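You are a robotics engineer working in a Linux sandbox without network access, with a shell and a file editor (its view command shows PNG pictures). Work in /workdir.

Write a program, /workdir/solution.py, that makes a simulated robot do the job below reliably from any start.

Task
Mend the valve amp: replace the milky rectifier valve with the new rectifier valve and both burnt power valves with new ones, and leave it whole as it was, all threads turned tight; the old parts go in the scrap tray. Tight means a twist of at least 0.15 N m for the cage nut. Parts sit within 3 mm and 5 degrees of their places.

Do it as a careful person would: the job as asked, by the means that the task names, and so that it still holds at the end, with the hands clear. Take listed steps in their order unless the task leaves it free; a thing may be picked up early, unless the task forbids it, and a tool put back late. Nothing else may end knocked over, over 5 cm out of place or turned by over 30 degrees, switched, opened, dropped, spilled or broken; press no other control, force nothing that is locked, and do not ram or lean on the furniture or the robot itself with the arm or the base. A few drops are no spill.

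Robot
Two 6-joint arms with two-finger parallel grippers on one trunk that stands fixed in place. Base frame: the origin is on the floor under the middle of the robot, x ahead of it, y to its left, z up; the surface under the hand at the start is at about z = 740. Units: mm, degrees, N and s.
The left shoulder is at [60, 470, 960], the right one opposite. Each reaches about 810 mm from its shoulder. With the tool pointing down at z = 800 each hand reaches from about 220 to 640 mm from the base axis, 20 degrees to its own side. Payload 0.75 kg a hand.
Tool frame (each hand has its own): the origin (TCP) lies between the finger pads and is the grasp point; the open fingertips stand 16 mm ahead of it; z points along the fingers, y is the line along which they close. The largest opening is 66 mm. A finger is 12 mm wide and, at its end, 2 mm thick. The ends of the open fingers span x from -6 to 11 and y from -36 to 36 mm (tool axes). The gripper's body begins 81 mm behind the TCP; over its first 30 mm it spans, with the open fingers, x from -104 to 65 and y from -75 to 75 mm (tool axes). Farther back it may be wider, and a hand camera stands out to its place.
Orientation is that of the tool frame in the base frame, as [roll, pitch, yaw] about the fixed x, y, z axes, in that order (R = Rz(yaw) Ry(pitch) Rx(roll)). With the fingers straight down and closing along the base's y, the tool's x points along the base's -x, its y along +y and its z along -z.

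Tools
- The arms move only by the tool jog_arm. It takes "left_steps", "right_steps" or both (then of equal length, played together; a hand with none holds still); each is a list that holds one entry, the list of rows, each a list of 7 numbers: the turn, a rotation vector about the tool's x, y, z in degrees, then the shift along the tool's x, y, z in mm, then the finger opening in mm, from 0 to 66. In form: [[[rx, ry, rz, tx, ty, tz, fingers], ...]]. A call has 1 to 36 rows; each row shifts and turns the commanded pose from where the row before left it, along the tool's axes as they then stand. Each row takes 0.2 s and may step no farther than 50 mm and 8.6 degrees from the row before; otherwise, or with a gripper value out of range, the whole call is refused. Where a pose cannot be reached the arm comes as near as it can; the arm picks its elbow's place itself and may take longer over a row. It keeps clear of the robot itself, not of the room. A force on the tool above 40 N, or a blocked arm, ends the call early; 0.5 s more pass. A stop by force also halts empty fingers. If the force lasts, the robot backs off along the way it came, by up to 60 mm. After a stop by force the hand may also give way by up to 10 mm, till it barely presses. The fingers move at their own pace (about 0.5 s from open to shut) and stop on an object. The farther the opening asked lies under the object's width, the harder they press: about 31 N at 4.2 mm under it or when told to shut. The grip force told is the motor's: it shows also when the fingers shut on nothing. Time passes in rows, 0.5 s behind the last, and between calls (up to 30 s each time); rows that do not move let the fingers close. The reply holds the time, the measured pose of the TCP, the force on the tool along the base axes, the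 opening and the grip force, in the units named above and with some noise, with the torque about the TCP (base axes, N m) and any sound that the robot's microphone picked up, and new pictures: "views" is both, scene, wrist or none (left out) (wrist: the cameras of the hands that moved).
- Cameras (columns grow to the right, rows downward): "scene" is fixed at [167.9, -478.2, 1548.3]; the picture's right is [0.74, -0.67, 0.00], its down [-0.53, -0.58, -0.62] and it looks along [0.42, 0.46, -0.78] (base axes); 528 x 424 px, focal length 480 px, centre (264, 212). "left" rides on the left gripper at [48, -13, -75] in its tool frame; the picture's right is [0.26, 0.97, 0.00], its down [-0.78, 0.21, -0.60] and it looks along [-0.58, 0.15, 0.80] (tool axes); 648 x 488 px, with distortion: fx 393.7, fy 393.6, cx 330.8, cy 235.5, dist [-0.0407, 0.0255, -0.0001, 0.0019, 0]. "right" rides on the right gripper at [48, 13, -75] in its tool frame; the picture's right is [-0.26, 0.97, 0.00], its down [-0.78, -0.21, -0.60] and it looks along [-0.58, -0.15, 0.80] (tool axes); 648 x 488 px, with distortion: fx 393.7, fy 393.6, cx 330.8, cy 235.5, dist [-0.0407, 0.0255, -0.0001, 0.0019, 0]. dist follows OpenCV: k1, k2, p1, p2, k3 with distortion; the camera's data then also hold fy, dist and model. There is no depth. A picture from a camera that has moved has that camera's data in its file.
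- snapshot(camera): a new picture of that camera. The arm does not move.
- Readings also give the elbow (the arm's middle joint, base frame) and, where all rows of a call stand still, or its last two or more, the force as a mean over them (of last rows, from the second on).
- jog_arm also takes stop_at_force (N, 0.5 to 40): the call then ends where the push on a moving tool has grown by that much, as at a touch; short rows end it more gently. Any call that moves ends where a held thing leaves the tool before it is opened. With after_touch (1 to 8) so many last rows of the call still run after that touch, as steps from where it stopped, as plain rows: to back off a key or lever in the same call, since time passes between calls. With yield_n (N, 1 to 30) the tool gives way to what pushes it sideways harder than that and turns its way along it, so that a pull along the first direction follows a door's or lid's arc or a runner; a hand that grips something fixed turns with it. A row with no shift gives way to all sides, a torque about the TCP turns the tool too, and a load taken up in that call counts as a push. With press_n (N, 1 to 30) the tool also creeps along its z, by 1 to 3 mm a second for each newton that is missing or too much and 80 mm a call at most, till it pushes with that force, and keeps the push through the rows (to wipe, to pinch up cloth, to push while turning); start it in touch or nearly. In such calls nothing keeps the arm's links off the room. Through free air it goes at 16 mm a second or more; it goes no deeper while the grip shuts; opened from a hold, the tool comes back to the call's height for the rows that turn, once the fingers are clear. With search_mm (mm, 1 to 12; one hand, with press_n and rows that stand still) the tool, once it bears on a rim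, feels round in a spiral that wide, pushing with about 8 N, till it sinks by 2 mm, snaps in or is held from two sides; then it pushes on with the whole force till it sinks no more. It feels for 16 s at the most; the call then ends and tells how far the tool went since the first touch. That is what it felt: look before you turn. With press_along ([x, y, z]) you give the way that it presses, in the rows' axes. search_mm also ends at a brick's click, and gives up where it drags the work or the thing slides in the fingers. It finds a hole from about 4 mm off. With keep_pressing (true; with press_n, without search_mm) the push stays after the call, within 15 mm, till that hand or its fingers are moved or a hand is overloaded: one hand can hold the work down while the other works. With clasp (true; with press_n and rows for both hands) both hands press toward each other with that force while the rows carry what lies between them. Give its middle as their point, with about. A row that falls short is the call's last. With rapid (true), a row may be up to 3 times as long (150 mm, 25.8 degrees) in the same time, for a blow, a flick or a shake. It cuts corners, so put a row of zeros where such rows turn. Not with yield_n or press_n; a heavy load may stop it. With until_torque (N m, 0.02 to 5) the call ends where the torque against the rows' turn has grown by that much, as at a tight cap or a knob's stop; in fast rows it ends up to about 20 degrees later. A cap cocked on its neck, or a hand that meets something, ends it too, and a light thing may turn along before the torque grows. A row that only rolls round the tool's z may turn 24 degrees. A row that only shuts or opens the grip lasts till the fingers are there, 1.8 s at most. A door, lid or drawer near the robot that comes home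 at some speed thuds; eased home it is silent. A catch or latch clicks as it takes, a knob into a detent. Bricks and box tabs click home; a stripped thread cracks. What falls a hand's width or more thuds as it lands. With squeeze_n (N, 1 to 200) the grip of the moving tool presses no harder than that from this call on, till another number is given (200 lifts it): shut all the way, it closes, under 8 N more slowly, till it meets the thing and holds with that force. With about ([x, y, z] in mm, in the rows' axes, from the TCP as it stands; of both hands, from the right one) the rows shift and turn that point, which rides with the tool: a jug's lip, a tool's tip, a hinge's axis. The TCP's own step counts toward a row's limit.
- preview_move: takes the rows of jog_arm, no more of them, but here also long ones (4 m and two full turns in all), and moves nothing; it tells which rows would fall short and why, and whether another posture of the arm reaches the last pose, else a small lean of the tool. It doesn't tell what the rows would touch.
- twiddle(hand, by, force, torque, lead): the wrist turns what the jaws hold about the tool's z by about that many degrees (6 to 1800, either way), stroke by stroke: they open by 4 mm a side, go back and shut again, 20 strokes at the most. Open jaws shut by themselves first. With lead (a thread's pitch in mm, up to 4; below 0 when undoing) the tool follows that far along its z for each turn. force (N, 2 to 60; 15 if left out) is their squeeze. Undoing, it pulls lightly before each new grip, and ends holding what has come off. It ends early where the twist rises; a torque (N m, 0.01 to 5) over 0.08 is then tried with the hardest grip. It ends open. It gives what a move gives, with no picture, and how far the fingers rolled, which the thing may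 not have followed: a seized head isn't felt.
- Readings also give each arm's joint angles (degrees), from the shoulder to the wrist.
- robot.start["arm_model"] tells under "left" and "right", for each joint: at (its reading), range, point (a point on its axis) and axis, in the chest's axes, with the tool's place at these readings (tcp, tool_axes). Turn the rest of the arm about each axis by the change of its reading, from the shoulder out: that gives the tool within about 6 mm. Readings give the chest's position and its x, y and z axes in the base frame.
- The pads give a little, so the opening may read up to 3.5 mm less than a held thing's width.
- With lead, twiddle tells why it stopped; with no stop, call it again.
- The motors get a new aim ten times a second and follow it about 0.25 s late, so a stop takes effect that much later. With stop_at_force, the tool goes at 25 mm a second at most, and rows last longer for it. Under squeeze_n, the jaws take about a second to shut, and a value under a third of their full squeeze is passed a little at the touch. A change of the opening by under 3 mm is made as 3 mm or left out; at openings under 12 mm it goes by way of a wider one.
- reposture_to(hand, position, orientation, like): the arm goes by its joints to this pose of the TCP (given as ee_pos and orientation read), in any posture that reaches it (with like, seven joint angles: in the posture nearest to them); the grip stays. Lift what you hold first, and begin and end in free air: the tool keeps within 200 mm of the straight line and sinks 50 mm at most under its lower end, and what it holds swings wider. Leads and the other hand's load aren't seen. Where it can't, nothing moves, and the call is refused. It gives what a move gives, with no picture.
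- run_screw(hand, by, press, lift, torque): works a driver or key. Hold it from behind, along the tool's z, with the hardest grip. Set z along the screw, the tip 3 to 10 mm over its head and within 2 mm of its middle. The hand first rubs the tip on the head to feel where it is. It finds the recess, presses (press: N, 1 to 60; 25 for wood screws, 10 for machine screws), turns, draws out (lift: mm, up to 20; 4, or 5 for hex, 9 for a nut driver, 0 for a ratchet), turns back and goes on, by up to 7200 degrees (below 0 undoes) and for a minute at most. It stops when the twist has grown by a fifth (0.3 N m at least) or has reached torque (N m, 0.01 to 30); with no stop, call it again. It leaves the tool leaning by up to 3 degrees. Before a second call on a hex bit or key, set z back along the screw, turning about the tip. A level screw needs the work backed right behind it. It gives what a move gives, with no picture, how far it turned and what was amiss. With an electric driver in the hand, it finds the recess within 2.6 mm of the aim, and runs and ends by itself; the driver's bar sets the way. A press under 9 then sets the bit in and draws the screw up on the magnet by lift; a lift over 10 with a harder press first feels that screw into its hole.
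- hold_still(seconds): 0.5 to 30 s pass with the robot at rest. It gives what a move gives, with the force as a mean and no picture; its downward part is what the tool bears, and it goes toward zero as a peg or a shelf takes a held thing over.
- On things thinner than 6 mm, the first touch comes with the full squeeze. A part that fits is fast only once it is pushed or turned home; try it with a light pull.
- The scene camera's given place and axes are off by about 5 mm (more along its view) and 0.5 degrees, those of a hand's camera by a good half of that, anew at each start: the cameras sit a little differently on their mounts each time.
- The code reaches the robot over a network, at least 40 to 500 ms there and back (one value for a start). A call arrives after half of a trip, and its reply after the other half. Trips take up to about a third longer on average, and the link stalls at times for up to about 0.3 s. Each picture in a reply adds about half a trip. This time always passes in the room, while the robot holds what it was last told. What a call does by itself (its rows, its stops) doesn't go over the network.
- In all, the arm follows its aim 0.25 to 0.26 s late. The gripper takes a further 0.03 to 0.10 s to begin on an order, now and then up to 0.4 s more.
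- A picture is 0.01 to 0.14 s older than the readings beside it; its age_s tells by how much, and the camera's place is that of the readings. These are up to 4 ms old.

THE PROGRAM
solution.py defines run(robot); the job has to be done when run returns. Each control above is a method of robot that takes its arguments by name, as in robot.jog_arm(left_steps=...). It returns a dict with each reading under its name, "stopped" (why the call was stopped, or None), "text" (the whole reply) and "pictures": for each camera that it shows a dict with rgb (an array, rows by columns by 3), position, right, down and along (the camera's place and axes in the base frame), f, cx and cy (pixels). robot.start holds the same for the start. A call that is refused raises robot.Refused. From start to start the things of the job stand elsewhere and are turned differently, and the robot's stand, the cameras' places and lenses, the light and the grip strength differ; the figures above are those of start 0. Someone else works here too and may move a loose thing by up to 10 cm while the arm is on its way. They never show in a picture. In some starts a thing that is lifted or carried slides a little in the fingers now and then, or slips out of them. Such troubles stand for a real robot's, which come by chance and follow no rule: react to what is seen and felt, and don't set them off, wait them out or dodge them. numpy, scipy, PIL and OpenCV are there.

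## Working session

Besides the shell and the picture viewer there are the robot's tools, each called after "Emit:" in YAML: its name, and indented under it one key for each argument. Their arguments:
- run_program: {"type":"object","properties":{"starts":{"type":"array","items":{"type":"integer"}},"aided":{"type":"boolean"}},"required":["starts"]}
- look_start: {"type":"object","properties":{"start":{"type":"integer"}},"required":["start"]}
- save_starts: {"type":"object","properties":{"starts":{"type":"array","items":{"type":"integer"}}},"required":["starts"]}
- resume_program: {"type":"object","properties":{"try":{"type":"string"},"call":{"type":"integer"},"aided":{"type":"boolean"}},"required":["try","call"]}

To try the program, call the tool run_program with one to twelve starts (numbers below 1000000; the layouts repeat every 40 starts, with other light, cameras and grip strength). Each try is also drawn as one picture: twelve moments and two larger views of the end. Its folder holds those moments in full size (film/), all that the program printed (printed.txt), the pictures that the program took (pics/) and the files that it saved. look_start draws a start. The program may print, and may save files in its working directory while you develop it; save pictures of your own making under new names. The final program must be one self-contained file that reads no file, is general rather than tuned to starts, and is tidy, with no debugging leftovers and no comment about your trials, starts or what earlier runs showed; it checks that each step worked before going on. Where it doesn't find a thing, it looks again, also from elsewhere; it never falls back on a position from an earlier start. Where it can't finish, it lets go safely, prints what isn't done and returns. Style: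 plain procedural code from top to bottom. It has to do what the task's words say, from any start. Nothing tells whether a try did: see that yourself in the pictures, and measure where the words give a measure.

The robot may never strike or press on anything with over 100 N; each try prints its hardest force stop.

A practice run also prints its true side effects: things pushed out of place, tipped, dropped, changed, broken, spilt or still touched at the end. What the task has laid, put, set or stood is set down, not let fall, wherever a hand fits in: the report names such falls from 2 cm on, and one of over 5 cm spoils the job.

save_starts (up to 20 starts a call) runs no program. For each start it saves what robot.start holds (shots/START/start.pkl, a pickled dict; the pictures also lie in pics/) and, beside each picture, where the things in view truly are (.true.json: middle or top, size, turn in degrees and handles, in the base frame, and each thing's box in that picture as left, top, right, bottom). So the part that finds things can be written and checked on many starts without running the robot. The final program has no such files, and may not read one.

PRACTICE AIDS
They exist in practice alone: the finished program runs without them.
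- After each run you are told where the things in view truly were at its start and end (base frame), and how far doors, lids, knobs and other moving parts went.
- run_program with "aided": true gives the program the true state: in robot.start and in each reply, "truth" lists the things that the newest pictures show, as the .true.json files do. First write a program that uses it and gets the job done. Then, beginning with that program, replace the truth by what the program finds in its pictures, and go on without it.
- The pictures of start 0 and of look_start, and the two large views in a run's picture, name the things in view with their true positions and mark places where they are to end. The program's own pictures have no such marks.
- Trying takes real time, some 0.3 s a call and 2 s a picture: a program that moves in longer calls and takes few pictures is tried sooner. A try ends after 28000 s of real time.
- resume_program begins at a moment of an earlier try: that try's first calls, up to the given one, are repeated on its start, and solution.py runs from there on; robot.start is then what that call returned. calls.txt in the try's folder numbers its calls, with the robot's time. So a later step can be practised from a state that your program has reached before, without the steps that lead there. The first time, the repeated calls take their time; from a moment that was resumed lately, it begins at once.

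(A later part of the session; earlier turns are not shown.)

```bash
cd /workdir && cat src/d_arm.py src/e_look.py
```

```text
# ---------------------------------------------------------------- the arms: geometry, true poses, moves

UPPER_ARM, FOREARM, WRIST = np.hypot(300, 60), 300.0, 200.0
LIMITS = np.array([[-170, -100, 22, -170, 8, -170], [170, 68, 170, 170, 120, 170]])
FRICTION = np.array([0.15, 1.1, 0.3, 0.05, 0.15, 0.1])       # degrees by which a joint trails its aim
STIFFNESS = np.array([2.75, 4.5, 6.3, 1.0, 2.6, 1.0])        # N m for each degree
WARP_DOUBT = np.array([3.5] * 6 + [12, 12, 4] + [1.2] * 3 + [0.3] * 3)
PADS = (3.5, 0, 8)                                           # the point of the tool at which things are gripped


class Trouble(Exception):
    """A step didn't work."""


def forward(arm, joints):
    """The tool's pose as it is read at these six joint angles."""
    waist, shoulder, elbow, twist, pitch, roll = joints
    return (upright(60, 470 * arm["side"], 960, waist) @ turn(y=shoulder) @ place(60, 0, 300) @ turn(y=elbow)
            @ upright(0, 0, FOREARM, twist) @ turn(y=pitch) @ upright(0, 0, WRIST, roll))


def backward(arm, pose):
    """The joint angles at which the tool reads this pose."""
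    x, y, z = pose[:3, 3] - WRIST * pose[:3, 2] - (60, 470 * arm["side"], 960)
    span = min(norm((x, y, z)), UPPER_ARM + FOREARM - 1e-6)
    waist, slope = np.degrees([np.arctan2(y, x), np.arctan2(np.hypot(x, y), z)])
    upper, lower = (np.degrees(np.arccos((a * a + span * span - b * b) / (2 * a * span)))
                    for a, b in ((UPPER_ARM, FOREARM), (FOREARM, UPPER_ARM)))
    shoulder = slope - upper - np.degrees(np.arctan2(60, 300))
    wrist = inv(turn(z=waist) @ turn(y=slope + lower)) @ pose
    return np.array([waist, shoulder, slope + lower - shoulder,
                     *Rotation.from_matrix(wrist[:3, :3]).as_euler("ZYZ", degrees=True)])


def true_pose(arm, joints, warp=None):
    """Where the tool truly is. The warp holds six joint offsets, a shift of the arm and a local rest."""
    warp = arm["warp"] if warp is None else warp
    return shifted(place(*warp[6:9]) @ forward(arm, joints + warp[:6]), warp[9:])


def joints_for(arm, pose):
    warp = arm["warp"]
    return backward(arm, place(*-warp[6:9]) @ pose @ inv(shifted(np.eye(4), warp[9:]))) - warp[:6]


def reachable(arm, pose, margin=8.0):
    joints = joints_for(arm, pose)
    return bool((joints > LIMITS[0] + margin).all() and (joints < LIMITS[1] - margin).all())


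def slopes_by(function, values):
    here = function(values)
    return np.array([gap_between(here, function(values + 0.01 * axis)) / 0.01 for axis in np.eye(len(values))]).T


def new_arm(robot, name):
    arm = dict(robot=robot, name=name, side=1 if name == "left" else -1, grip=66.0, gap=None, load=None,
               hand=body(np.eye(4)), warp=np.zeros(15), doubt=np.diag(WARP_DOUBT ** 2), learned=None,
               lag=np.stack([np.zeros(6), FRICTION], 1), lag_doubt=np.zeros((6, 2, 2)))
    arm["lag_doubt"][:, 0, 0], arm["lag_doubt"][:, 1, 1] = 0.3, (0.3 * FRICTION) ** 2
    note(arm, robot.start)
    arm["aim"] = forward(arm, arm["joints"])
    arm["told_mount"] = inv(arm["aim"]) @ camera_pose(robot.start["pictures"][name])
    arm["camera"] = body(arm["told_mount"], parent=arm["hand"])
    return arm


def set_joints(arm, read_pose):
    arm["joints"] = backward(arm, read_pose)
    arm["hand"]["pose"], arm["hand"]["step"] = true_pose(arm, arm["joints"]), np.zeros(6)


def note(arm, reply):
    """Takes the arm's readings from a reply."""
    name = arm["name"]
    pose = place(*reply[name + "_ee_pos"])
    pose[:3, :3] = Rotation.from_euler("xyz", reply[name + "_orientation"], degrees=True).as_matrix()
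    set_joints(arm, pose)
    if arm["gap"] != reply[name + "_finger_gap"]:
        arm["gap"] = reply[name + "_finger_gap"]
        arm["hand"]["parts"] = hand_shape(arm["gap"])
    arm["force"] = np.array(reply.get(name + "_mean force", reply[name + "_wrist_force"]))
    arm["torque"] = np.array(reply[name + "_wrist_torque"])


def where(arm):
    return world_pose(arm["hand"])


def play(arm, steps, rest=2, **options):
    """Plays (aimed joint angles, finger opening) steps."""
    rows, aim = [], arm["aim"]
    for joints, grip in steps:
        goal = forward(arm, joints)
        step = gap_between(aim, goal)
        most = 23.0 if norm(step[:5]) < 1e-6 else 8.4
        for left in range(int(max(norm(step[:3]) / 48, norm(step[3:]) / most)) + 1, 0, -1):
            step = gap_between(aim, goal) / left
            aim = shifted(aim, step)
            rows.append(([*step[3:], *step[:3], grip], aim))
    rows += [([0, 0, 0, 0, 0, 0, rows[-1][0][6]], aim)] * rest
    for first in range(0, len(rows), 36):
        chunk = rows[first:first + 36]
        order = {arm["name"] + "_steps": [[[float(value) for value in row] for row, _ in chunk]]}
        reply = arm["robot"].jog_arm(**order, views="none", **options)
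        note(arm, reply)
        arm["aim"], arm["grip"] = chunk[-1][1], chunk[-1][0][6]
        if reply["stopped"] or "out of reach" in reply["text"]:
            arm["aim"] = forward(arm, arm["joints"])
            arm["lag_doubt"][:, 0, 0] += 0.3
            raise Trouble(f"the {arm['name']} arm was stopped: {reply['stopped'] or 'out of reach'}")
    if arm["load"] is not None and arm["gap"] < 5:
        raise Trouble(f"the {arm['load']['name']} slipped out")


def aim_for(arm, joints, way=0.0):
    """What to aim at for the soft joints to end at these angles, each coming the given way."""
    return joints + arm["lag"][:, 0] + arm["lag"][:, 1] * way


def learn_lag(arm, aim, way, moved):
    """Updates each joint's sag and friction from how far it trails its aim after a free move."""
    for joint in np.flatnonzero(way):
        doubt, slope = arm["lag_doubt"][joint], np.array([1, way[joint]])
        doubt[0, 0] += 0.004 + 0.003 * min(abs(moved[joint]), 30)
        gain = doubt @ slope / (slope @ doubt @ slope + 0.03)
        arm["lag"][joint] += gain * (aim[joint] - arm["joints"][joint] - slope @ arm["lag"][joint])
        doubt -= np.outer(gain, slope @ doubt)


def straight(arm, start, poses, pace):
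    """The joint angles that take the true tool in straight lines through the poses, `pace` mm apart."""
    path = []
    for goal in poses:
        shift, spin = goal[:3, 3] - start[:3, 3], rotvec(inv(start) @ goal)
        count = int(max(norm(shift) / pace, norm(spin) / min(pace, 7.0))) + 1
        path += [joints_for(arm, place(*share * shift) @ start @ turn(*share * spin))
                 for share in np.arange(1, count + 1) / count]
        start = goal
    return path


def lead(arm, path):
    """The steps that lead the joints along a path, ahead of their friction, and the way each goes at last."""
    steps, before, way = [], arm["joints"], np.zeros(6)
    for joints in path:
        if (joints < LIMITS[0]).any() or (joints > LIMITS[1]).any():
            raise Trouble(f"the {arm['name']} arm can't reach its place")
        moves = np.abs(joints - before) > 0.04
        way, before = np.where(moves, np.sign(joints - before), way), np.where(moves, joints, before)
        steps.append((aim_for(arm, joints, way), arm["grip"]))
    return steps, way


def follow(arm, path):
    """Follows a path through free air, and leaves the joints resting in the middle of their friction."""
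    (steps, way), before = lead(arm, path), arm["joints"]
    play(arm, steps + steps[-1:] * 3 + [(aim_for(arm, path[-1]), arm["grip"])], rest=1)
    if norm(gap_between(true_pose(arm, path[-1]), where(arm))[:3]) > 25:
        raise Trouble(f"the {arm['name']} arm met something on its way")
    learn_lag(arm, steps[-1][0], way, arm["joints"] - before)


def miss_of(arm, pose, point=PADS):
    """How far a point of the tool is off its place at this pose, in base axes."""
    return carry(where(arm), point) - carry(pose, point)


def move(arm, *poses, pace=20.0, within=np.inf, point=PADS):
    """Moves in straight lines, and corrects till a point of the tool is within so much of its goal."""
    for _ in range(8):
        follow(arm, straight(arm, where(arm), poses, pace))
        poses = poses[-1:]
        if norm(miss_of(arm, poses[0], point)) < within and norm(gap_between(poses[0], where(arm))[3:]) < max(within, 0.7):
            break


def set_grip(arm, opening):
    aim = aim_for(arm, arm["joints"])
    play(arm, [(aim, arm["grip"]), (aim, opening)])


def push(arm, poses, force, point=PADS):
    """Leads the tool along poses at which something holds it back, so that it bears on that with an upward force."""
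    path = [joints_for(arm, pose) for pose in poses]
    slopes = slopes_by(lambda joints: true_pose(arm, joints) @ place(*point), path[0])[:3]
    give = np.degrees(slopes.T @ poses[0][2, :3] * force) / 1000 / STIFFNESS
    aims = [aim_for(arm, joints + give, np.clip((joints + give - before) / 0.2, -1, 1))
            for before, joints in zip([arm["joints"]] + path, path)]
    ramp = list(np.linspace(backward(arm, arm["aim"]), aims[0], 5)[1:])
    play(arm, [(aim, arm["grip"]) for aim in ramp + aims[1:]], rest=3)


def pull(arm, height, most):
    """Draws straight up, harder and harder. Tells whether the hand rose by this height under `most` newtons."""
    start, force, rise = where(arm), 3.0, 0.0
    while -arm["force"][2] < most and force < 2 * most + 10:
        force += 3
        push(arm, [up(start, rise)], force)
        risen = where(arm)[2, 3] - start[2, 3]
        if risen > height:
            return True
        force, rise = force - min(max(risen - rise, 0), 3), max(risen, rise)
    return False


def lower(arm, pose, most=15.0):
    """Lowers the hand toward and past the pose at which it should touch down, till it does."""
    for depth in np.arange(0, most + 1, 3.0):
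        goal = up(pose, -depth)
        play(arm, lead(arm, straight(arm, where(arm), [goal], 5.0))[0], rest=3)
        if where(arm)[2, 3] > goal[2, 3] + 2 and arm["force"][2] > 2.5:
            return
    raise Trouble(f"the {arm['name']} hand found nothing to set its load on")


def surface(parts):
    """Points spread over convex parts."""
    points = []
    for shape in parts:
        corners = shape["points"][::len(shape["points"]) // 17 * 2 + 1]
        one, two = np.triu_indices(len(corners), 1)
        points += [corners] + [corners[one] + share * (corners[two] - corners[one]) for share in (0.2, 0.4, 0.6, 0.8)]
    return np.concatenate(points)


def clearance(cell, arm, poses, gap=None, but=()):
    """For each pose, how far the hand and its load would stay from the table and all else that is known, up to 30 mm."""
    load = arm["load"]
    points = surface(hand_shape(arm["gap"] if gap is None else gap))
    if load is not None:
        points = np.concatenate([points, carry(load["pose"], surface(load["parts"]))])
    points = np.stack([carry(pose, points) for pose in poses])
    distances = np.minimum(points[..., 2] - TABLE, 30.0)
    for thing in cell["things"]:
        if not among(thing, (arm["hand"], load, *but)):
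            there = carry(inv(world_pose(thing)), points)
            for shape in thing["parts"]:
                near = ((there > shape["points"].min(0) - 30) & (there < shape["points"].max(0) + 30)).all(-1)
                planes = shape["planes"]
                distances[near] = np.minimum(distances[near], (there[near] @ planes[:, :3].T + planes[:, 3]).max(1))
    return distances.min(1)


def among(thing, things):
    return any(thing is other for other in things)


def travel(cell, arm, goal):
    """Goes to a pose by the lowest way that is clear: up, over by the joints, and down."""
    start = where(arm)
    room = min(18.0, *clearance(cell, arm, [start, goal]) - 2)
    for rise in (None, 0, 30, 60, 100, 150, 210):
        ends = [pose if rise is None else up(pose, max(start[2, 3], goal[2, 3]) + rise - pose[2, 3]) for pose in (start, goal)]
        one, two = (joints_for(arm, pose) for pose in ends)
        over = list(np.linspace(one, two, int(np.abs((two - one) * (1.5, 1.5, 1.2, 1, 1, 1)).max() / 6) + 2))
        path = straight(arm, start, ends[:1], 30) + over + straight(arm, ends[1], [goal], 30)
        if all(reachable(arm, pose, 0) for pose in ends):
            checks = [true_pose(arm, joints) for a, b in zip(path, path[1:]) for joints in (a, (a + b) / 2)]
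            if clearance(cell, arm, checks).min() > room:
                return follow(arm, path)
    raise Trouble(f"the {arm['name']} arm finds no clear way")


# ---------------------------------------------------------------- looking: what is where, and where the hands truly are

ON_TABLE = (5, 5, 0, 0, 0, 3)
IN_HAND = (1.5, 0.6, 1.5, 0.7, 2.5, 0.7)


def warp_slopes(arm):
    return slopes_by(lambda warp: true_pose(arm, arm["joints"], warp), arm["warp"])


def facing(arm, target, way, tilt, distance):
    """The hand's pose at which its camera sees the target between the fingertips, from this far."""
    pose, eye = hand_pose(0, 0, 0, way, tilt), arm["told_mount"][:3, 3]
    sight = ((0, 0, 10) - eye) / norm((0, 0, 10) - eye)
    return place(*target - carry(pose, eye + distance * sight)) @ pose


def photograph(arm):
    """Takes a picture with a hand's camera and frees the hand for a fit by the doubt about its pose."""
    picture = arm["robot"].snapshot(camera=arm["name"])["pictures"][arm["name"]]
    away = 1e3 if arm["learned"] is None else norm(gap_between(arm["learned"], where(arm)) * (1, 1, 1, 3, 3, 3))
    keep = np.where(np.arange(15) < 9, 1, 0.9 * np.exp(-away / 150))
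    arm["warp"] *= keep
    arm["doubt"] = np.outer(keep, keep) * arm["doubt"] + np.diag((1 - keep ** 2) * WARP_DOUBT ** 2)
    set_joints(arm, camera_pose(picture) @ inv(arm["told_mount"]))
    slopes = warp_slopes(arm)
    arm["hand"]["spread"] = 1.2 * np.sqrt(np.diag(slopes @ arm["doubt"] @ slopes.T))
    return picture


def learn_warp(arm):
    """Changes the warp so that it gives the hand's fitted pose."""
    seen = where(arm)
    for _ in range(3):
        slopes = warp_slopes(arm)
        link = arm["doubt"] @ slopes.T
        arm["warp"] += link @ inv(slopes @ link) @ gap_between(true_pose(arm, arm["joints"]), seen)
    noise = 9 * arm["hand"]["doubt"] + np.diag([0.04] * 3 + [0.005] * 3)
    arm["doubt"] -= link @ inv(slopes @ link + noise) @ link.T
    arm["hand"]["pose"], arm["hand"]["step"], arm["learned"] = seen, np.zeros(6), seen


def fix(thing, keep=True):
    """Ends a thing's fit: it stays as fitted, or else as it was."""
    if keep:
        thing["pose"] = own_pose(thing)
    thing["step"], thing["spread"] = np.zeros(6), np.zeros(6)


def attach(thing, parent, held=False):
    pose = world_pose(thing)
    thing.update(pose=pose if parent is None else inv(world_pose(parent)) @ pose, parent=parent, held=held)


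def root_of(thing):
    return thing if thing["parent"] is None else root_of(thing["parent"])


def matches(thing, least=12):
    return thing["match"] > 0.55 and thing["match"] * thing["seen"] > least


def share_matched(things):
    return sum(thing["match"] * thing["seen"] for thing in things) / (sum(thing["seen"] for thing in things) + 10)


def look(cell, arms, loose=(), reach=0.0, yaws=(0,)):
    """Fits the hands and the loose (thing, spread) pairs to new pictures of these hands' cameras. With a reach,
    the first loose thing is also sought that far around. Tells whether it fits; a poor fit changes nothing."""
    roots = [cell["amp"], cell["left"]["hand"], cell["right"]["hand"]] + [root_of(thing) for thing, _ in loose]
    things = [thing for thing in cell["things"] if among(root_of(thing), roots)]
    views = [(photograph(arm), arm["camera"], things) for arm in arms]
    before = [thing["pose"] for thing, _ in loose]
    for thing, spread in loose:
        thing["spread"] = np.array(spread, float)
    search(views)
    if share_matched(things) < 0.7 or not all(matches(thing) for thing, _ in loose):
        for thing in things:
            thing["spread"] *= 2.5
        search(views)
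    if reach and not matches(loose[0][0]):
        hunt(views[0], loose[0][0], reach, np.array(yaws, float))
    good = share_matched(things) > 0.58 and all(matches(thing) for thing, _ in loose)
    for (thing, _), pose in zip(loose, before):
        thing["pose"] = thing["pose"] if good else pose
        fix(thing, good)
    for arm in arms:
        if good:
            learn_warp(arm)
        fix(arm["hand"], False)
    return good


def calibrate_camera(arm, pictures):
    """Finds how the camera truly sits, from the open fingers in its pictures."""
    fingers = body(np.eye(4), hand_shape(arm["gap"], (-1, 0, -2)))
    camera = body(arm["told_mount"], spread=[2.3] * 3 + [0.3] * 3)
    search([(picture, camera, [fingers]) for picture in pictures])
    arm["camera"]["pose"] = own_pose(camera)
    return fingers["match"] > 0.5


def find_amp(cell, arm):
    """Seeks the amp with a hand's camera. Gives the hand's pose in the amp's axes, and the amp's pose."""
    for y, way in ((0, 30), (-90, 25), (90, 30), (0, 45)):
        travel(cell, arm, facing(arm, (520, y, TABLE + 40), -way * arm["side"], 8, 450))
        picture = photograph(arm)
        if not calibrate_camera(arm, [arm["robot"].start["pictures"][arm["name"]], picture]):
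            continue
        amp = body(place(520, 0, TABLE), amp_shape(), spread=(8, 8, 0, 0, 0, 3))
        cage = body(place(z=DECK), cage_shape(), amp)
        arm["hand"]["spread"] = np.array([6, 6, 6, 3, 3, 1.0])
        hunt((picture, arm["camera"], [arm["hand"], amp, cage]), amp, 168, np.arange(-30, 31, 6.0), 8.0)
        hand = inv(own_pose(amp)) @ where(arm)
        fix(arm["hand"], False)
        if matches(amp, 80) and matches(cage) and share_matched([amp, cage]) > 0.68:
            return hand, own_pose(amp)
    raise Trouble("the amp wasn't found")


def survey(robot):
    """Finds the amp with both hands, and sets up what is known about the bench."""
    arms = new_arm(robot, "left"), new_arm(robot, "right")
    cell = dict(left=arms[0], right=arms[1], things=[arm["hand"] for arm in arms])
    hands, (one, two) = zip(*[find_amp(cell, arm) for arm in arms])
    amp = cell["amp"] = body(shifted(one, gap_between(one, two) / 2), amp_shape(), name="amp")
    for arm, hand in zip(arms, hands):
        arm["hand"]["pose"] = amp["pose"] @ hand
        learn_warp(arm)
    cell["cage"] = body(place(z=DECK), cage_shape(), amp, name="cage")
    cell["nut"] = body(place(0, STUD, DECK + 3), nut_shape(), amp, name="nut")
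    cell["old"] = [body(place(0, y, SEATED), valve_shape(kind, False), amp, name="old valve", kind=kind)
                   for y, kind in zip(SOCKETS, KINDS)]
    cell["things"] += [amp, cell["cage"], cell["nut"], *cell["old"]]
    return cell
```

```bash
cd /workdir && cat src/f_job.py; cat dev/hook.py
```

```text
# ---------------------------------------------------------------- handling things

def bearing(arm, pose):
    """The compass direction from an arm's shoulder to a place."""
    return np.degrees(np.arctan2(pose[1, 3] - 470 * arm["side"], pose[0, 3] - 60))


def park(cell, arm):
    travel(cell, arm, hand_pose(290, 330 * arm["side"], 1050, -30 * arm["side"], 10))


def find(cell, arm, thing, yaws=range(-40, 41, 5), reach=140):
    """Looks for a thing on the table around where it should be, and again from elsewhere."""
    for x, y, aside in ((0, 0, 0), (-70, 0, -30), (0, 90, 25), (0, -90, -25), (70, 0, 30)):
        middle = place(x, y, 30) @ thing["pose"]
        lookout = facing(arm, middle[:3, 3], bearing(arm, middle) + aside, 0, 380)
        if reachable(arm, lookout):
            travel(cell, arm, lookout)
            if look(cell, [arm], [(thing, ON_TABLE)], reach, yaws):
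                return
    raise Trouble(f"the {thing['name']} wasn't found")


def sight(cell, arm, thing):
    """Looks at a thing from nearby. Tells whether it is still about where it was."""
    root = root_of(thing)
    return look(cell, [arm], [] if root is cell["amp"] else [(root, ON_TABLE)]) and matches(thing)


def grip_at(height, way, tilt):
    """A hand's pose, in a thing's axes, that has the pads on its upright axis."""
    return hand_pose(0, 0, height, way, tilt) @ inv(place(*PADS))


def choose_grip(cell, arm, thing, grips, opening):
    """The first of these grips on a thing that is within reach and clear of all else."""
    for room in (5, 1):
        for grip in grips:
            pose = world_pose(thing) @ grip
            poses = [pose, pose @ place(z=-35), pose @ place(z=-70), up(pose, 50)]
            if all(reachable(arm, pose) for pose in poses) and clearance(cell, arm, poses, opening, [thing]).min() > room:
                return grip
    raise Trouble(f"the {thing['name']} can't be reached")


def approach(cell, arm, thing, grips, opening):
    """Brings the open fingers around a thing, by sight. Gives the grip that it chose."""
    for _ in range(3):
        grip = choose_grip(cell, arm, thing, grips, opening)
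        travel(cell, arm, world_pose(thing) @ grip @ place(z=-70))
        if sight(cell, arm, thing):
            move(arm, world_pose(thing) @ grip @ place(z=-35), within=3)
            if sight(cell, arm, thing):
                set_grip(arm, opening)
                move(arm, world_pose(thing) @ grip, pace=10, within=1.3)
                return grip
            move(arm, where(arm) @ place(z=-40))
        find(cell, arm, root_of(thing))
    raise Trouble(f"the {thing['name']} isn't in its place")


def grasp(arm, thing, width):
    set_grip(arm, 0)
    if not width - 5 < arm["gap"] < width + 2:
        raise Trouble(f"the fingers missed the {thing['name']}")
    attach(thing, arm["hand"], held=True)
    arm["load"] = thing


def release(arm, parent=None, slack=16):
    """Lets go of the load and backs away from it."""
    if arm["load"] is not None:
        attach(arm["load"], parent)
    arm["load"] = None
    set_grip(arm, min(arm["gap"] + slack, 66))
    move(arm, up(where(arm) @ place(z=-45), 25), pace=12)
    set_grip(arm, 66)


def set_aside(cell, arm, spot):
    """Stands the load on the table."""
    thing = arm["load"]
    travel(cell, arm, up(spot, 40) @ inv(thing["pose"]))
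    look(cell, [arm], [(thing, IN_HAND)])
    move(arm, up(spot, 12) @ inv(thing["pose"]), within=4)
    lower(arm, spot @ inv(thing["pose"]))
    release(arm)
    thing["pose"] = upright(*thing["pose"][:2, 3], TABLE, heading(thing["pose"]))
    if not sight(cell, arm, thing):
        find(cell, arm, thing)


def mate(cell, arms, home, depth):
    """Lines the first arm's load up over its home on the amp, by sight, and feels it onto what guides it there.
    `depth` is how far above its home it first touches."""
    arm, thing = arms[0], arms[0]["load"]

    def goal(height, x=0.0, y=0.0):
        return place(x, y, height) @ cell["amp"]["pose"] @ home @ inv(thing["pose"])

    for height in (depth + 14, depth + 5, depth + 5, depth + 5, depth + 5):
        move(arm, goal(height), pace=10, within=3.0 if height > depth + 5 else 1.0, point=thing["pose"][:3, 3])
        seen = look(cell, arms, [(thing, IN_HAND)])
        print("  miss", seen, gap_between(cell["amp"]["pose"] @ home, world_pose(thing)))
        if seen and height == depth + 5 and norm(miss_of(arm, goal(height), thing["pose"][:3, 3])[:2]) < 1.2:
            break
    for radius in (0, 0, 1.5, 2.5, 3.5):
        angles = np.radians(np.arange(0, 541, 30)) if radius else ()
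        ring = [goal(depth - 2, radius * np.cos(a), radius * np.sin(a)) for a in angles]
        push(arm, [goal(depth - 2), *ring, goal(depth - 2)], -3, thing["pose"][:3, 3])
        print("  sink", radius, gap_between(cell["amp"]["pose"] @ home, world_pose(thing)), arm["force"])
        if miss_of(arm, goal(depth), thing["pose"][:3, 3])[2] < -2.5:
            return goal(0)
    raise Trouble(f"the {thing['name']} didn't go on")


# ---------------------------------------------------------------- the job

NUT_GRIP = hand_pose(0, 0, 11, 90, 15) @ place(-2, 0, -10)
CAGE_GRIP = grip_at(112, 90, 40)
NUT_HOME, CAGE_HOME = place(0, STUD, DECK + 3), place(z=DECK)


def twirl(arm, pose, way, strokes):
    """Turns the nut by strokes of the wrist; way 1 tightens. The hand ends open."""
    aim, half = aim_for(arm, joints_for(arm, pose)), np.eye(6)[5] * 30 * way
    stroke = [(aim - half, 33), (aim - half, 33), (aim - half, 0), (aim + half, 0), (aim + half, 0), (aim + half, 33)]
    play(arm, stroke * strokes + [(aim, 33)])


def take_nut_off(cell):
    right, nut = cell["right"], cell["nut"]
    approach(cell, right, nut, [NUT_GRIP], 36)
    for turns in range(1, 13):
        twirl(right, world_pose(nut) @ NUT_GRIP, -1, 8)
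        nut["pose"] = up(nut["pose"], 1)
        set_grip(right, 0)
        if pull(right, 5, 7):
            break
        set_grip(right, 33)
        move(right, world_pose(nut) @ NUT_GRIP, within=1.5)
    else:
        raise Trouble("the nut doesn't come off")
    nut.update(pose=inv(NUT_GRIP), parent=right["hand"], held=True)
    right["load"] = nut
    move(right, up(where(right), 25), pace=10)
    set_aside(cell, right, cell["amp"]["pose"] @ place(-130, -60, 0))


def take_cage_off(cell):
    right, cage = cell["right"], cell["cage"]
    approach(cell, right, cage, [CAGE_GRIP], 40)
    grasp(right, cage, 14.5)
    if not pull(right, 15, 15):
        raise Trouble("the cage is held fast")
    for height in (45, 110):
        move(right, cell["amp"]["pose"] @ up(CAGE_HOME, height) @ inv(cage["pose"]), pace=10, within=4)
    set_aside(cell, right, cell["amp"]["pose"] @ place(-230, 0, 0))


def scrap(cell, valve, offset):
    left, tray, kind = cell["left"], cell["tray"], valve["kind"]
    way = bearing(left, world_pose(valve)) - heading(world_pose(valve))
    approach(cell, left, valve, [grip_at(kind["height"] - 26, way, tilt) for tilt in (42, 46, 50, 54)], 50)
    grasp(left, valve, 2 * kind["glass"])
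    if not pull(left, 14, 32):
        raise Trouble("an old valve sticks in its socket")
    move(left, up(where(left), 20), pace=10)

    def lay():
        pose = hand_pose(0, 0, 0, 180, -40)
        middle, base = carry(pose @ valve["pose"], [(0, 0, kind["height"] / 2), (0, 0, 12)])
        return tray["pose"] @ place(-middle[0], offset - middle[1], 4 + kind["base"] - base[2]) @ pose

    travel(cell, left, up(lay(), 70))
    print("tray", look(cell, [left], [(tray, ON_TABLE), (valve, IN_HAND)], 120, range(-40, 41, 5)))
    move(left, up(lay(), 40), up(lay(), 14), pace=15, within=3)
    lower(left, lay())
    set_grip(left, left["gap"] + 9)
    attach(valve, tray)
    left["load"] = None
    move(left, up(where(left), 60), pace=15)
    set_grip(left, 66)
    move(left, up(where(left), 50))
    print("laid", look(cell, [left], [(tray, ON_TABLE), (valve, (6, 6, 4, 6, 6, 0))]))


def fit_valve(cell, valve, socket):
    left, right, kind = cell["left"], cell["right"], valve["kind"]
    home = place(0, socket, SEATED)
    approach(cell, right, valve, [grip_at(kind["height"] - 26, way, tilt) for way in (55, 65, 45) for tilt in (30, 36)], 48)
    grasp(right, valve, 2 * kind["glass"])
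    if not pull(right, 14, 15):
        raise Trouble("a new valve sticks in the holder")
    move(right, up(where(right), 20), pace=10)
    travel(cell, left, facing(left, carry(cell["amp"]["pose"] @ home, (0, 0, 25)), -50, 15, 280))
    travel(cell, right, cell["amp"]["pose"] @ up(home, 40) @ inv(valve["pose"]))
    goal = mate(cell, [right, left], home, 12)
    for force in (6, 12, 18, 24, 30):
        push(right, [goal], -force)
        print("  press", force, gap_between(cell["amp"]["pose"] @ home, world_pose(valve)), right["force"])
        if miss_of(right, goal)[2] < 1 and right["force"][2] > 15:
            break
    release(right, cell["amp"])
    print("seated", look(cell, [right, left], [(valve, (1, 1, 3, 2, 2, 0))]), gap_between(home, valve["pose"]))
    valve["pose"] = home


def put_cage_on(cell):
    left, right, cage = cell["left"], cell["right"], cell["cage"]
    approach(cell, right, cage, [CAGE_GRIP], 40)
    grasp(right, cage, 14.5)
    move(right, up(where(right), 30), pace=10)
    travel(cell, right, cell["amp"]["pose"] @ up(CAGE_HOME, 112) @ inv(cage["pose"]))
    travel(cell, left, facing(left, carry(cell["amp"]["pose"], (0, 50, 110)), -35, 15, 330))
    for height in (105, 60):
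        look(cell, [right, left], [(cage, IN_HAND)])
        move(right, cell["amp"]["pose"] @ up(CAGE_HOME, height) @ inv(cage["pose"]), pace=10, within=2.5)
    cell["stop"]("cagehover")
    goal = mate(cell, [right, left], CAGE_HOME, 14)
    lower(right, goal)
    release(right, cell["amp"])
    print("cage", look(cell, [right, left], [(cage, (2, 2, 3, 2, 2, 1))]), gap_between(CAGE_HOME, cage["pose"]))
"""dev harness: logs calls, saves overlays of all fits, checkpoints"""
import sys, pickle, time, os, glob, cv2, numpy as np
import main as m, viz
np.set_printoptions(precision=1,suppress=True,linewidth=220)
S=dict(calls=0,looks=0,robot=None,t=0,views=None,obs=[],base=0)
_tr=open('trace.txt','a')
def tr(*a): print(f"[{S['calls']} {S['t']:.0f}s]",*a,file=_tr,flush=True)
def say(*a): print(f"[{S['calls']}]",*a); tr(*a)
class Robot:
    def __init__(s,r): s._r=r; s.start=r.start; s.Refused=r.Refused; S['robot']=s
    def __reduce__(s): return (get_robot,())
    def __getattr__(s,n):
        f=getattr(s._r,n)
        def call(**k):
            r=f(**k); S['calls']+=1; S['t']=r.get('t',S['t']); S['reply']=r
            if r.get('truth'): S['truth']=r['truth']
            if n!='snapshot':
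                h=k.get('hand') or ('left' if 'left_steps' in k else 'right')
                rows=k.get(h+'_steps',[[]])[0]
                extra={a:b for a,b in r.items() if not a.startswith(('left_','right_','chest','left joints','right joints')) and a not in('stopped','text','t','pictures','truth')}
                tr(S.get('why') if n=='jog_arm' else n,h[0],len(rows),{a:b for a,b in k.items() if 'steps' not in a and a not in ('views','hand')} or '',np.array(r[h+'_ee_pos']),'F',np.array(r.get(h+'_mean force',r[h+'_wrist_force'])),'Tz',r[h+'_wrist_torque'][2],'gap',r[h+'_finger_gap'],r['stopped'] or '',extra or '')
            return r
        return call
def get_robot(): return S['robot']
_refine=m.refine
def refine(views,*a,**k):
    S['views']=views; return _refine(views,*a,**k)
m.refine=refine
def name_of(cell,t):
    for k,v in cell.items():
        if v is t: return k
        if isinstance(v,list) and k!='things':
            for i,w in enumerate(v):
                if w is t: return f'{k}{i}'
    return '?'
def save_views(tag):
    key=(S['calls'],tuple(np.round(m.world_pose(t)[:3,3],2).tobytes() for t in S['views'][0][2]))
    if key==S.get('saved'): return
    S['saved']=key
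    for i,v in enumerate(S['views']):
        cv2.imwrite(f"fit_{S['calls']:03d}_{i}.jpg",viz.draw(v,text=f"{S['calls']} {tag}"),[1,92])
_matches=m.matches
def matches(*a,**k):
    if sys._getframe(1).f_code.co_name=='find_amp': save_views('find_amp')
    return _matches(*a,**k)
m.matches=matches
_fix=m.fix
def fix(*a,**k):
    if S.get('pending'): save_views(S['pending']); S['pending']=None
    return _fix(*a,**k)
m.fix=fix
_look=m.look
def look(cell,arms,loose=(),*a,**k):
    t=time.time(); before=[m.where(x) for x in arms]; lb=[x['pose'] for x,_ in loose]
    caller=sys._getframe(1).f_code.co_name
    S['pending']=caller; S['raw']=''
    ok=_look(cell,arms,loose,*a,**k)
    tr('LOOK',caller,'ok' if ok else 'FAILED',f"amp {cell['amp']['match']:.2f}/{cell['amp']['seen']}",*[f"{x['name'][0]}{m.gap_between(b,m.where(x))}" for x,b in zip(arms,before)],
       *[f"{name_of(cell,x)} {x['match']:.2f}/{x['seen']} d{m.gap_between(b,x['pose'])}" for (x,_),b in zip(loose,lb)],f'{time.time()-t:.1f}s')
    S['pending']=None
    if not ok: print(f"[{S['calls']}] look failed in",caller)
    S['obs'].append(dict(call=S['calls'],caller=caller,ok=ok,amp=cell['amp']['pose'],seen=cell['amp']['seen']*cell['amp']['match'],
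        arms={x['name']:dict(joints=x['joints'],pose=m.where(x),gap=x['gap'],mount=x['camera']['pose'],doubt=x['hand']['doubt'].copy()) for x in arms},
        hands={n:(m.where(cell[n]),cell[n]['gap']) for n in('left','right')},
        things={name_of(cell,x):m.world_pose(x) for x in S['views'][0][2]}))
    pickle.dump(S['obs'],open('obs.pkl','wb'))
    return ok
m.look=look
def checkpoint(cell,name):
    pickle.dump(({k:v for k,v in cell.items() if k!='stop'},S['calls']),open(f'ck_{name}.pkl','wb')); say('checkpoint',name)
def restore(run,name):
    cell,S['calls']=pickle.load(open(glob.glob(f'/workdir/runs/{run:03d}_*/ck_{name}.pkl')[0],'rb'))
    for t in cell['things']:
        if 'kind' in t: t['kind']=m.RECTIFIER if t['kind']['height']>85 else m.POWER
    return cell
def rel(cell,pose): return m.gap_between(cell['amp']['pose'],pose)
def snap(robot,cam): return robot.snapshot(camera=cam)
def truth(*words):
    for t in S.get('truth',[]):
        if any(w in t['name'] for w in words): tr('  truth',t['name'],t.get('centre',t.get('top')),t.get('yaw'),t.get('tilt'))

_play=m.play
S['plays']=[]
def play(arm,steps,*a,**k):
    S['why']=stack()
    _play(arm,steps,*a,**k)
    S['plays'].append(dict(call=S['calls'],name=arm['name'],aim=m.backward(arm,arm['aim']),steps=steps[-3:],joints=arm['joints'],force=arm['force'],torque=arm['torque'],lag=arm['lag'].copy(),warp=arm['warp'].copy(),caller=S['why']))
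    pickle.dump(S['plays'],open('plays.pkl','wb'))
def stack():
    f=sys._getframe(2); n=[]
    while f and f.f_code.co_filename.endswith('main.py'): n.append(f.f_code.co_name); f=f.f_back
    return '<'.join([x for x in n if x!='follow'][:2])
m.play=play
```

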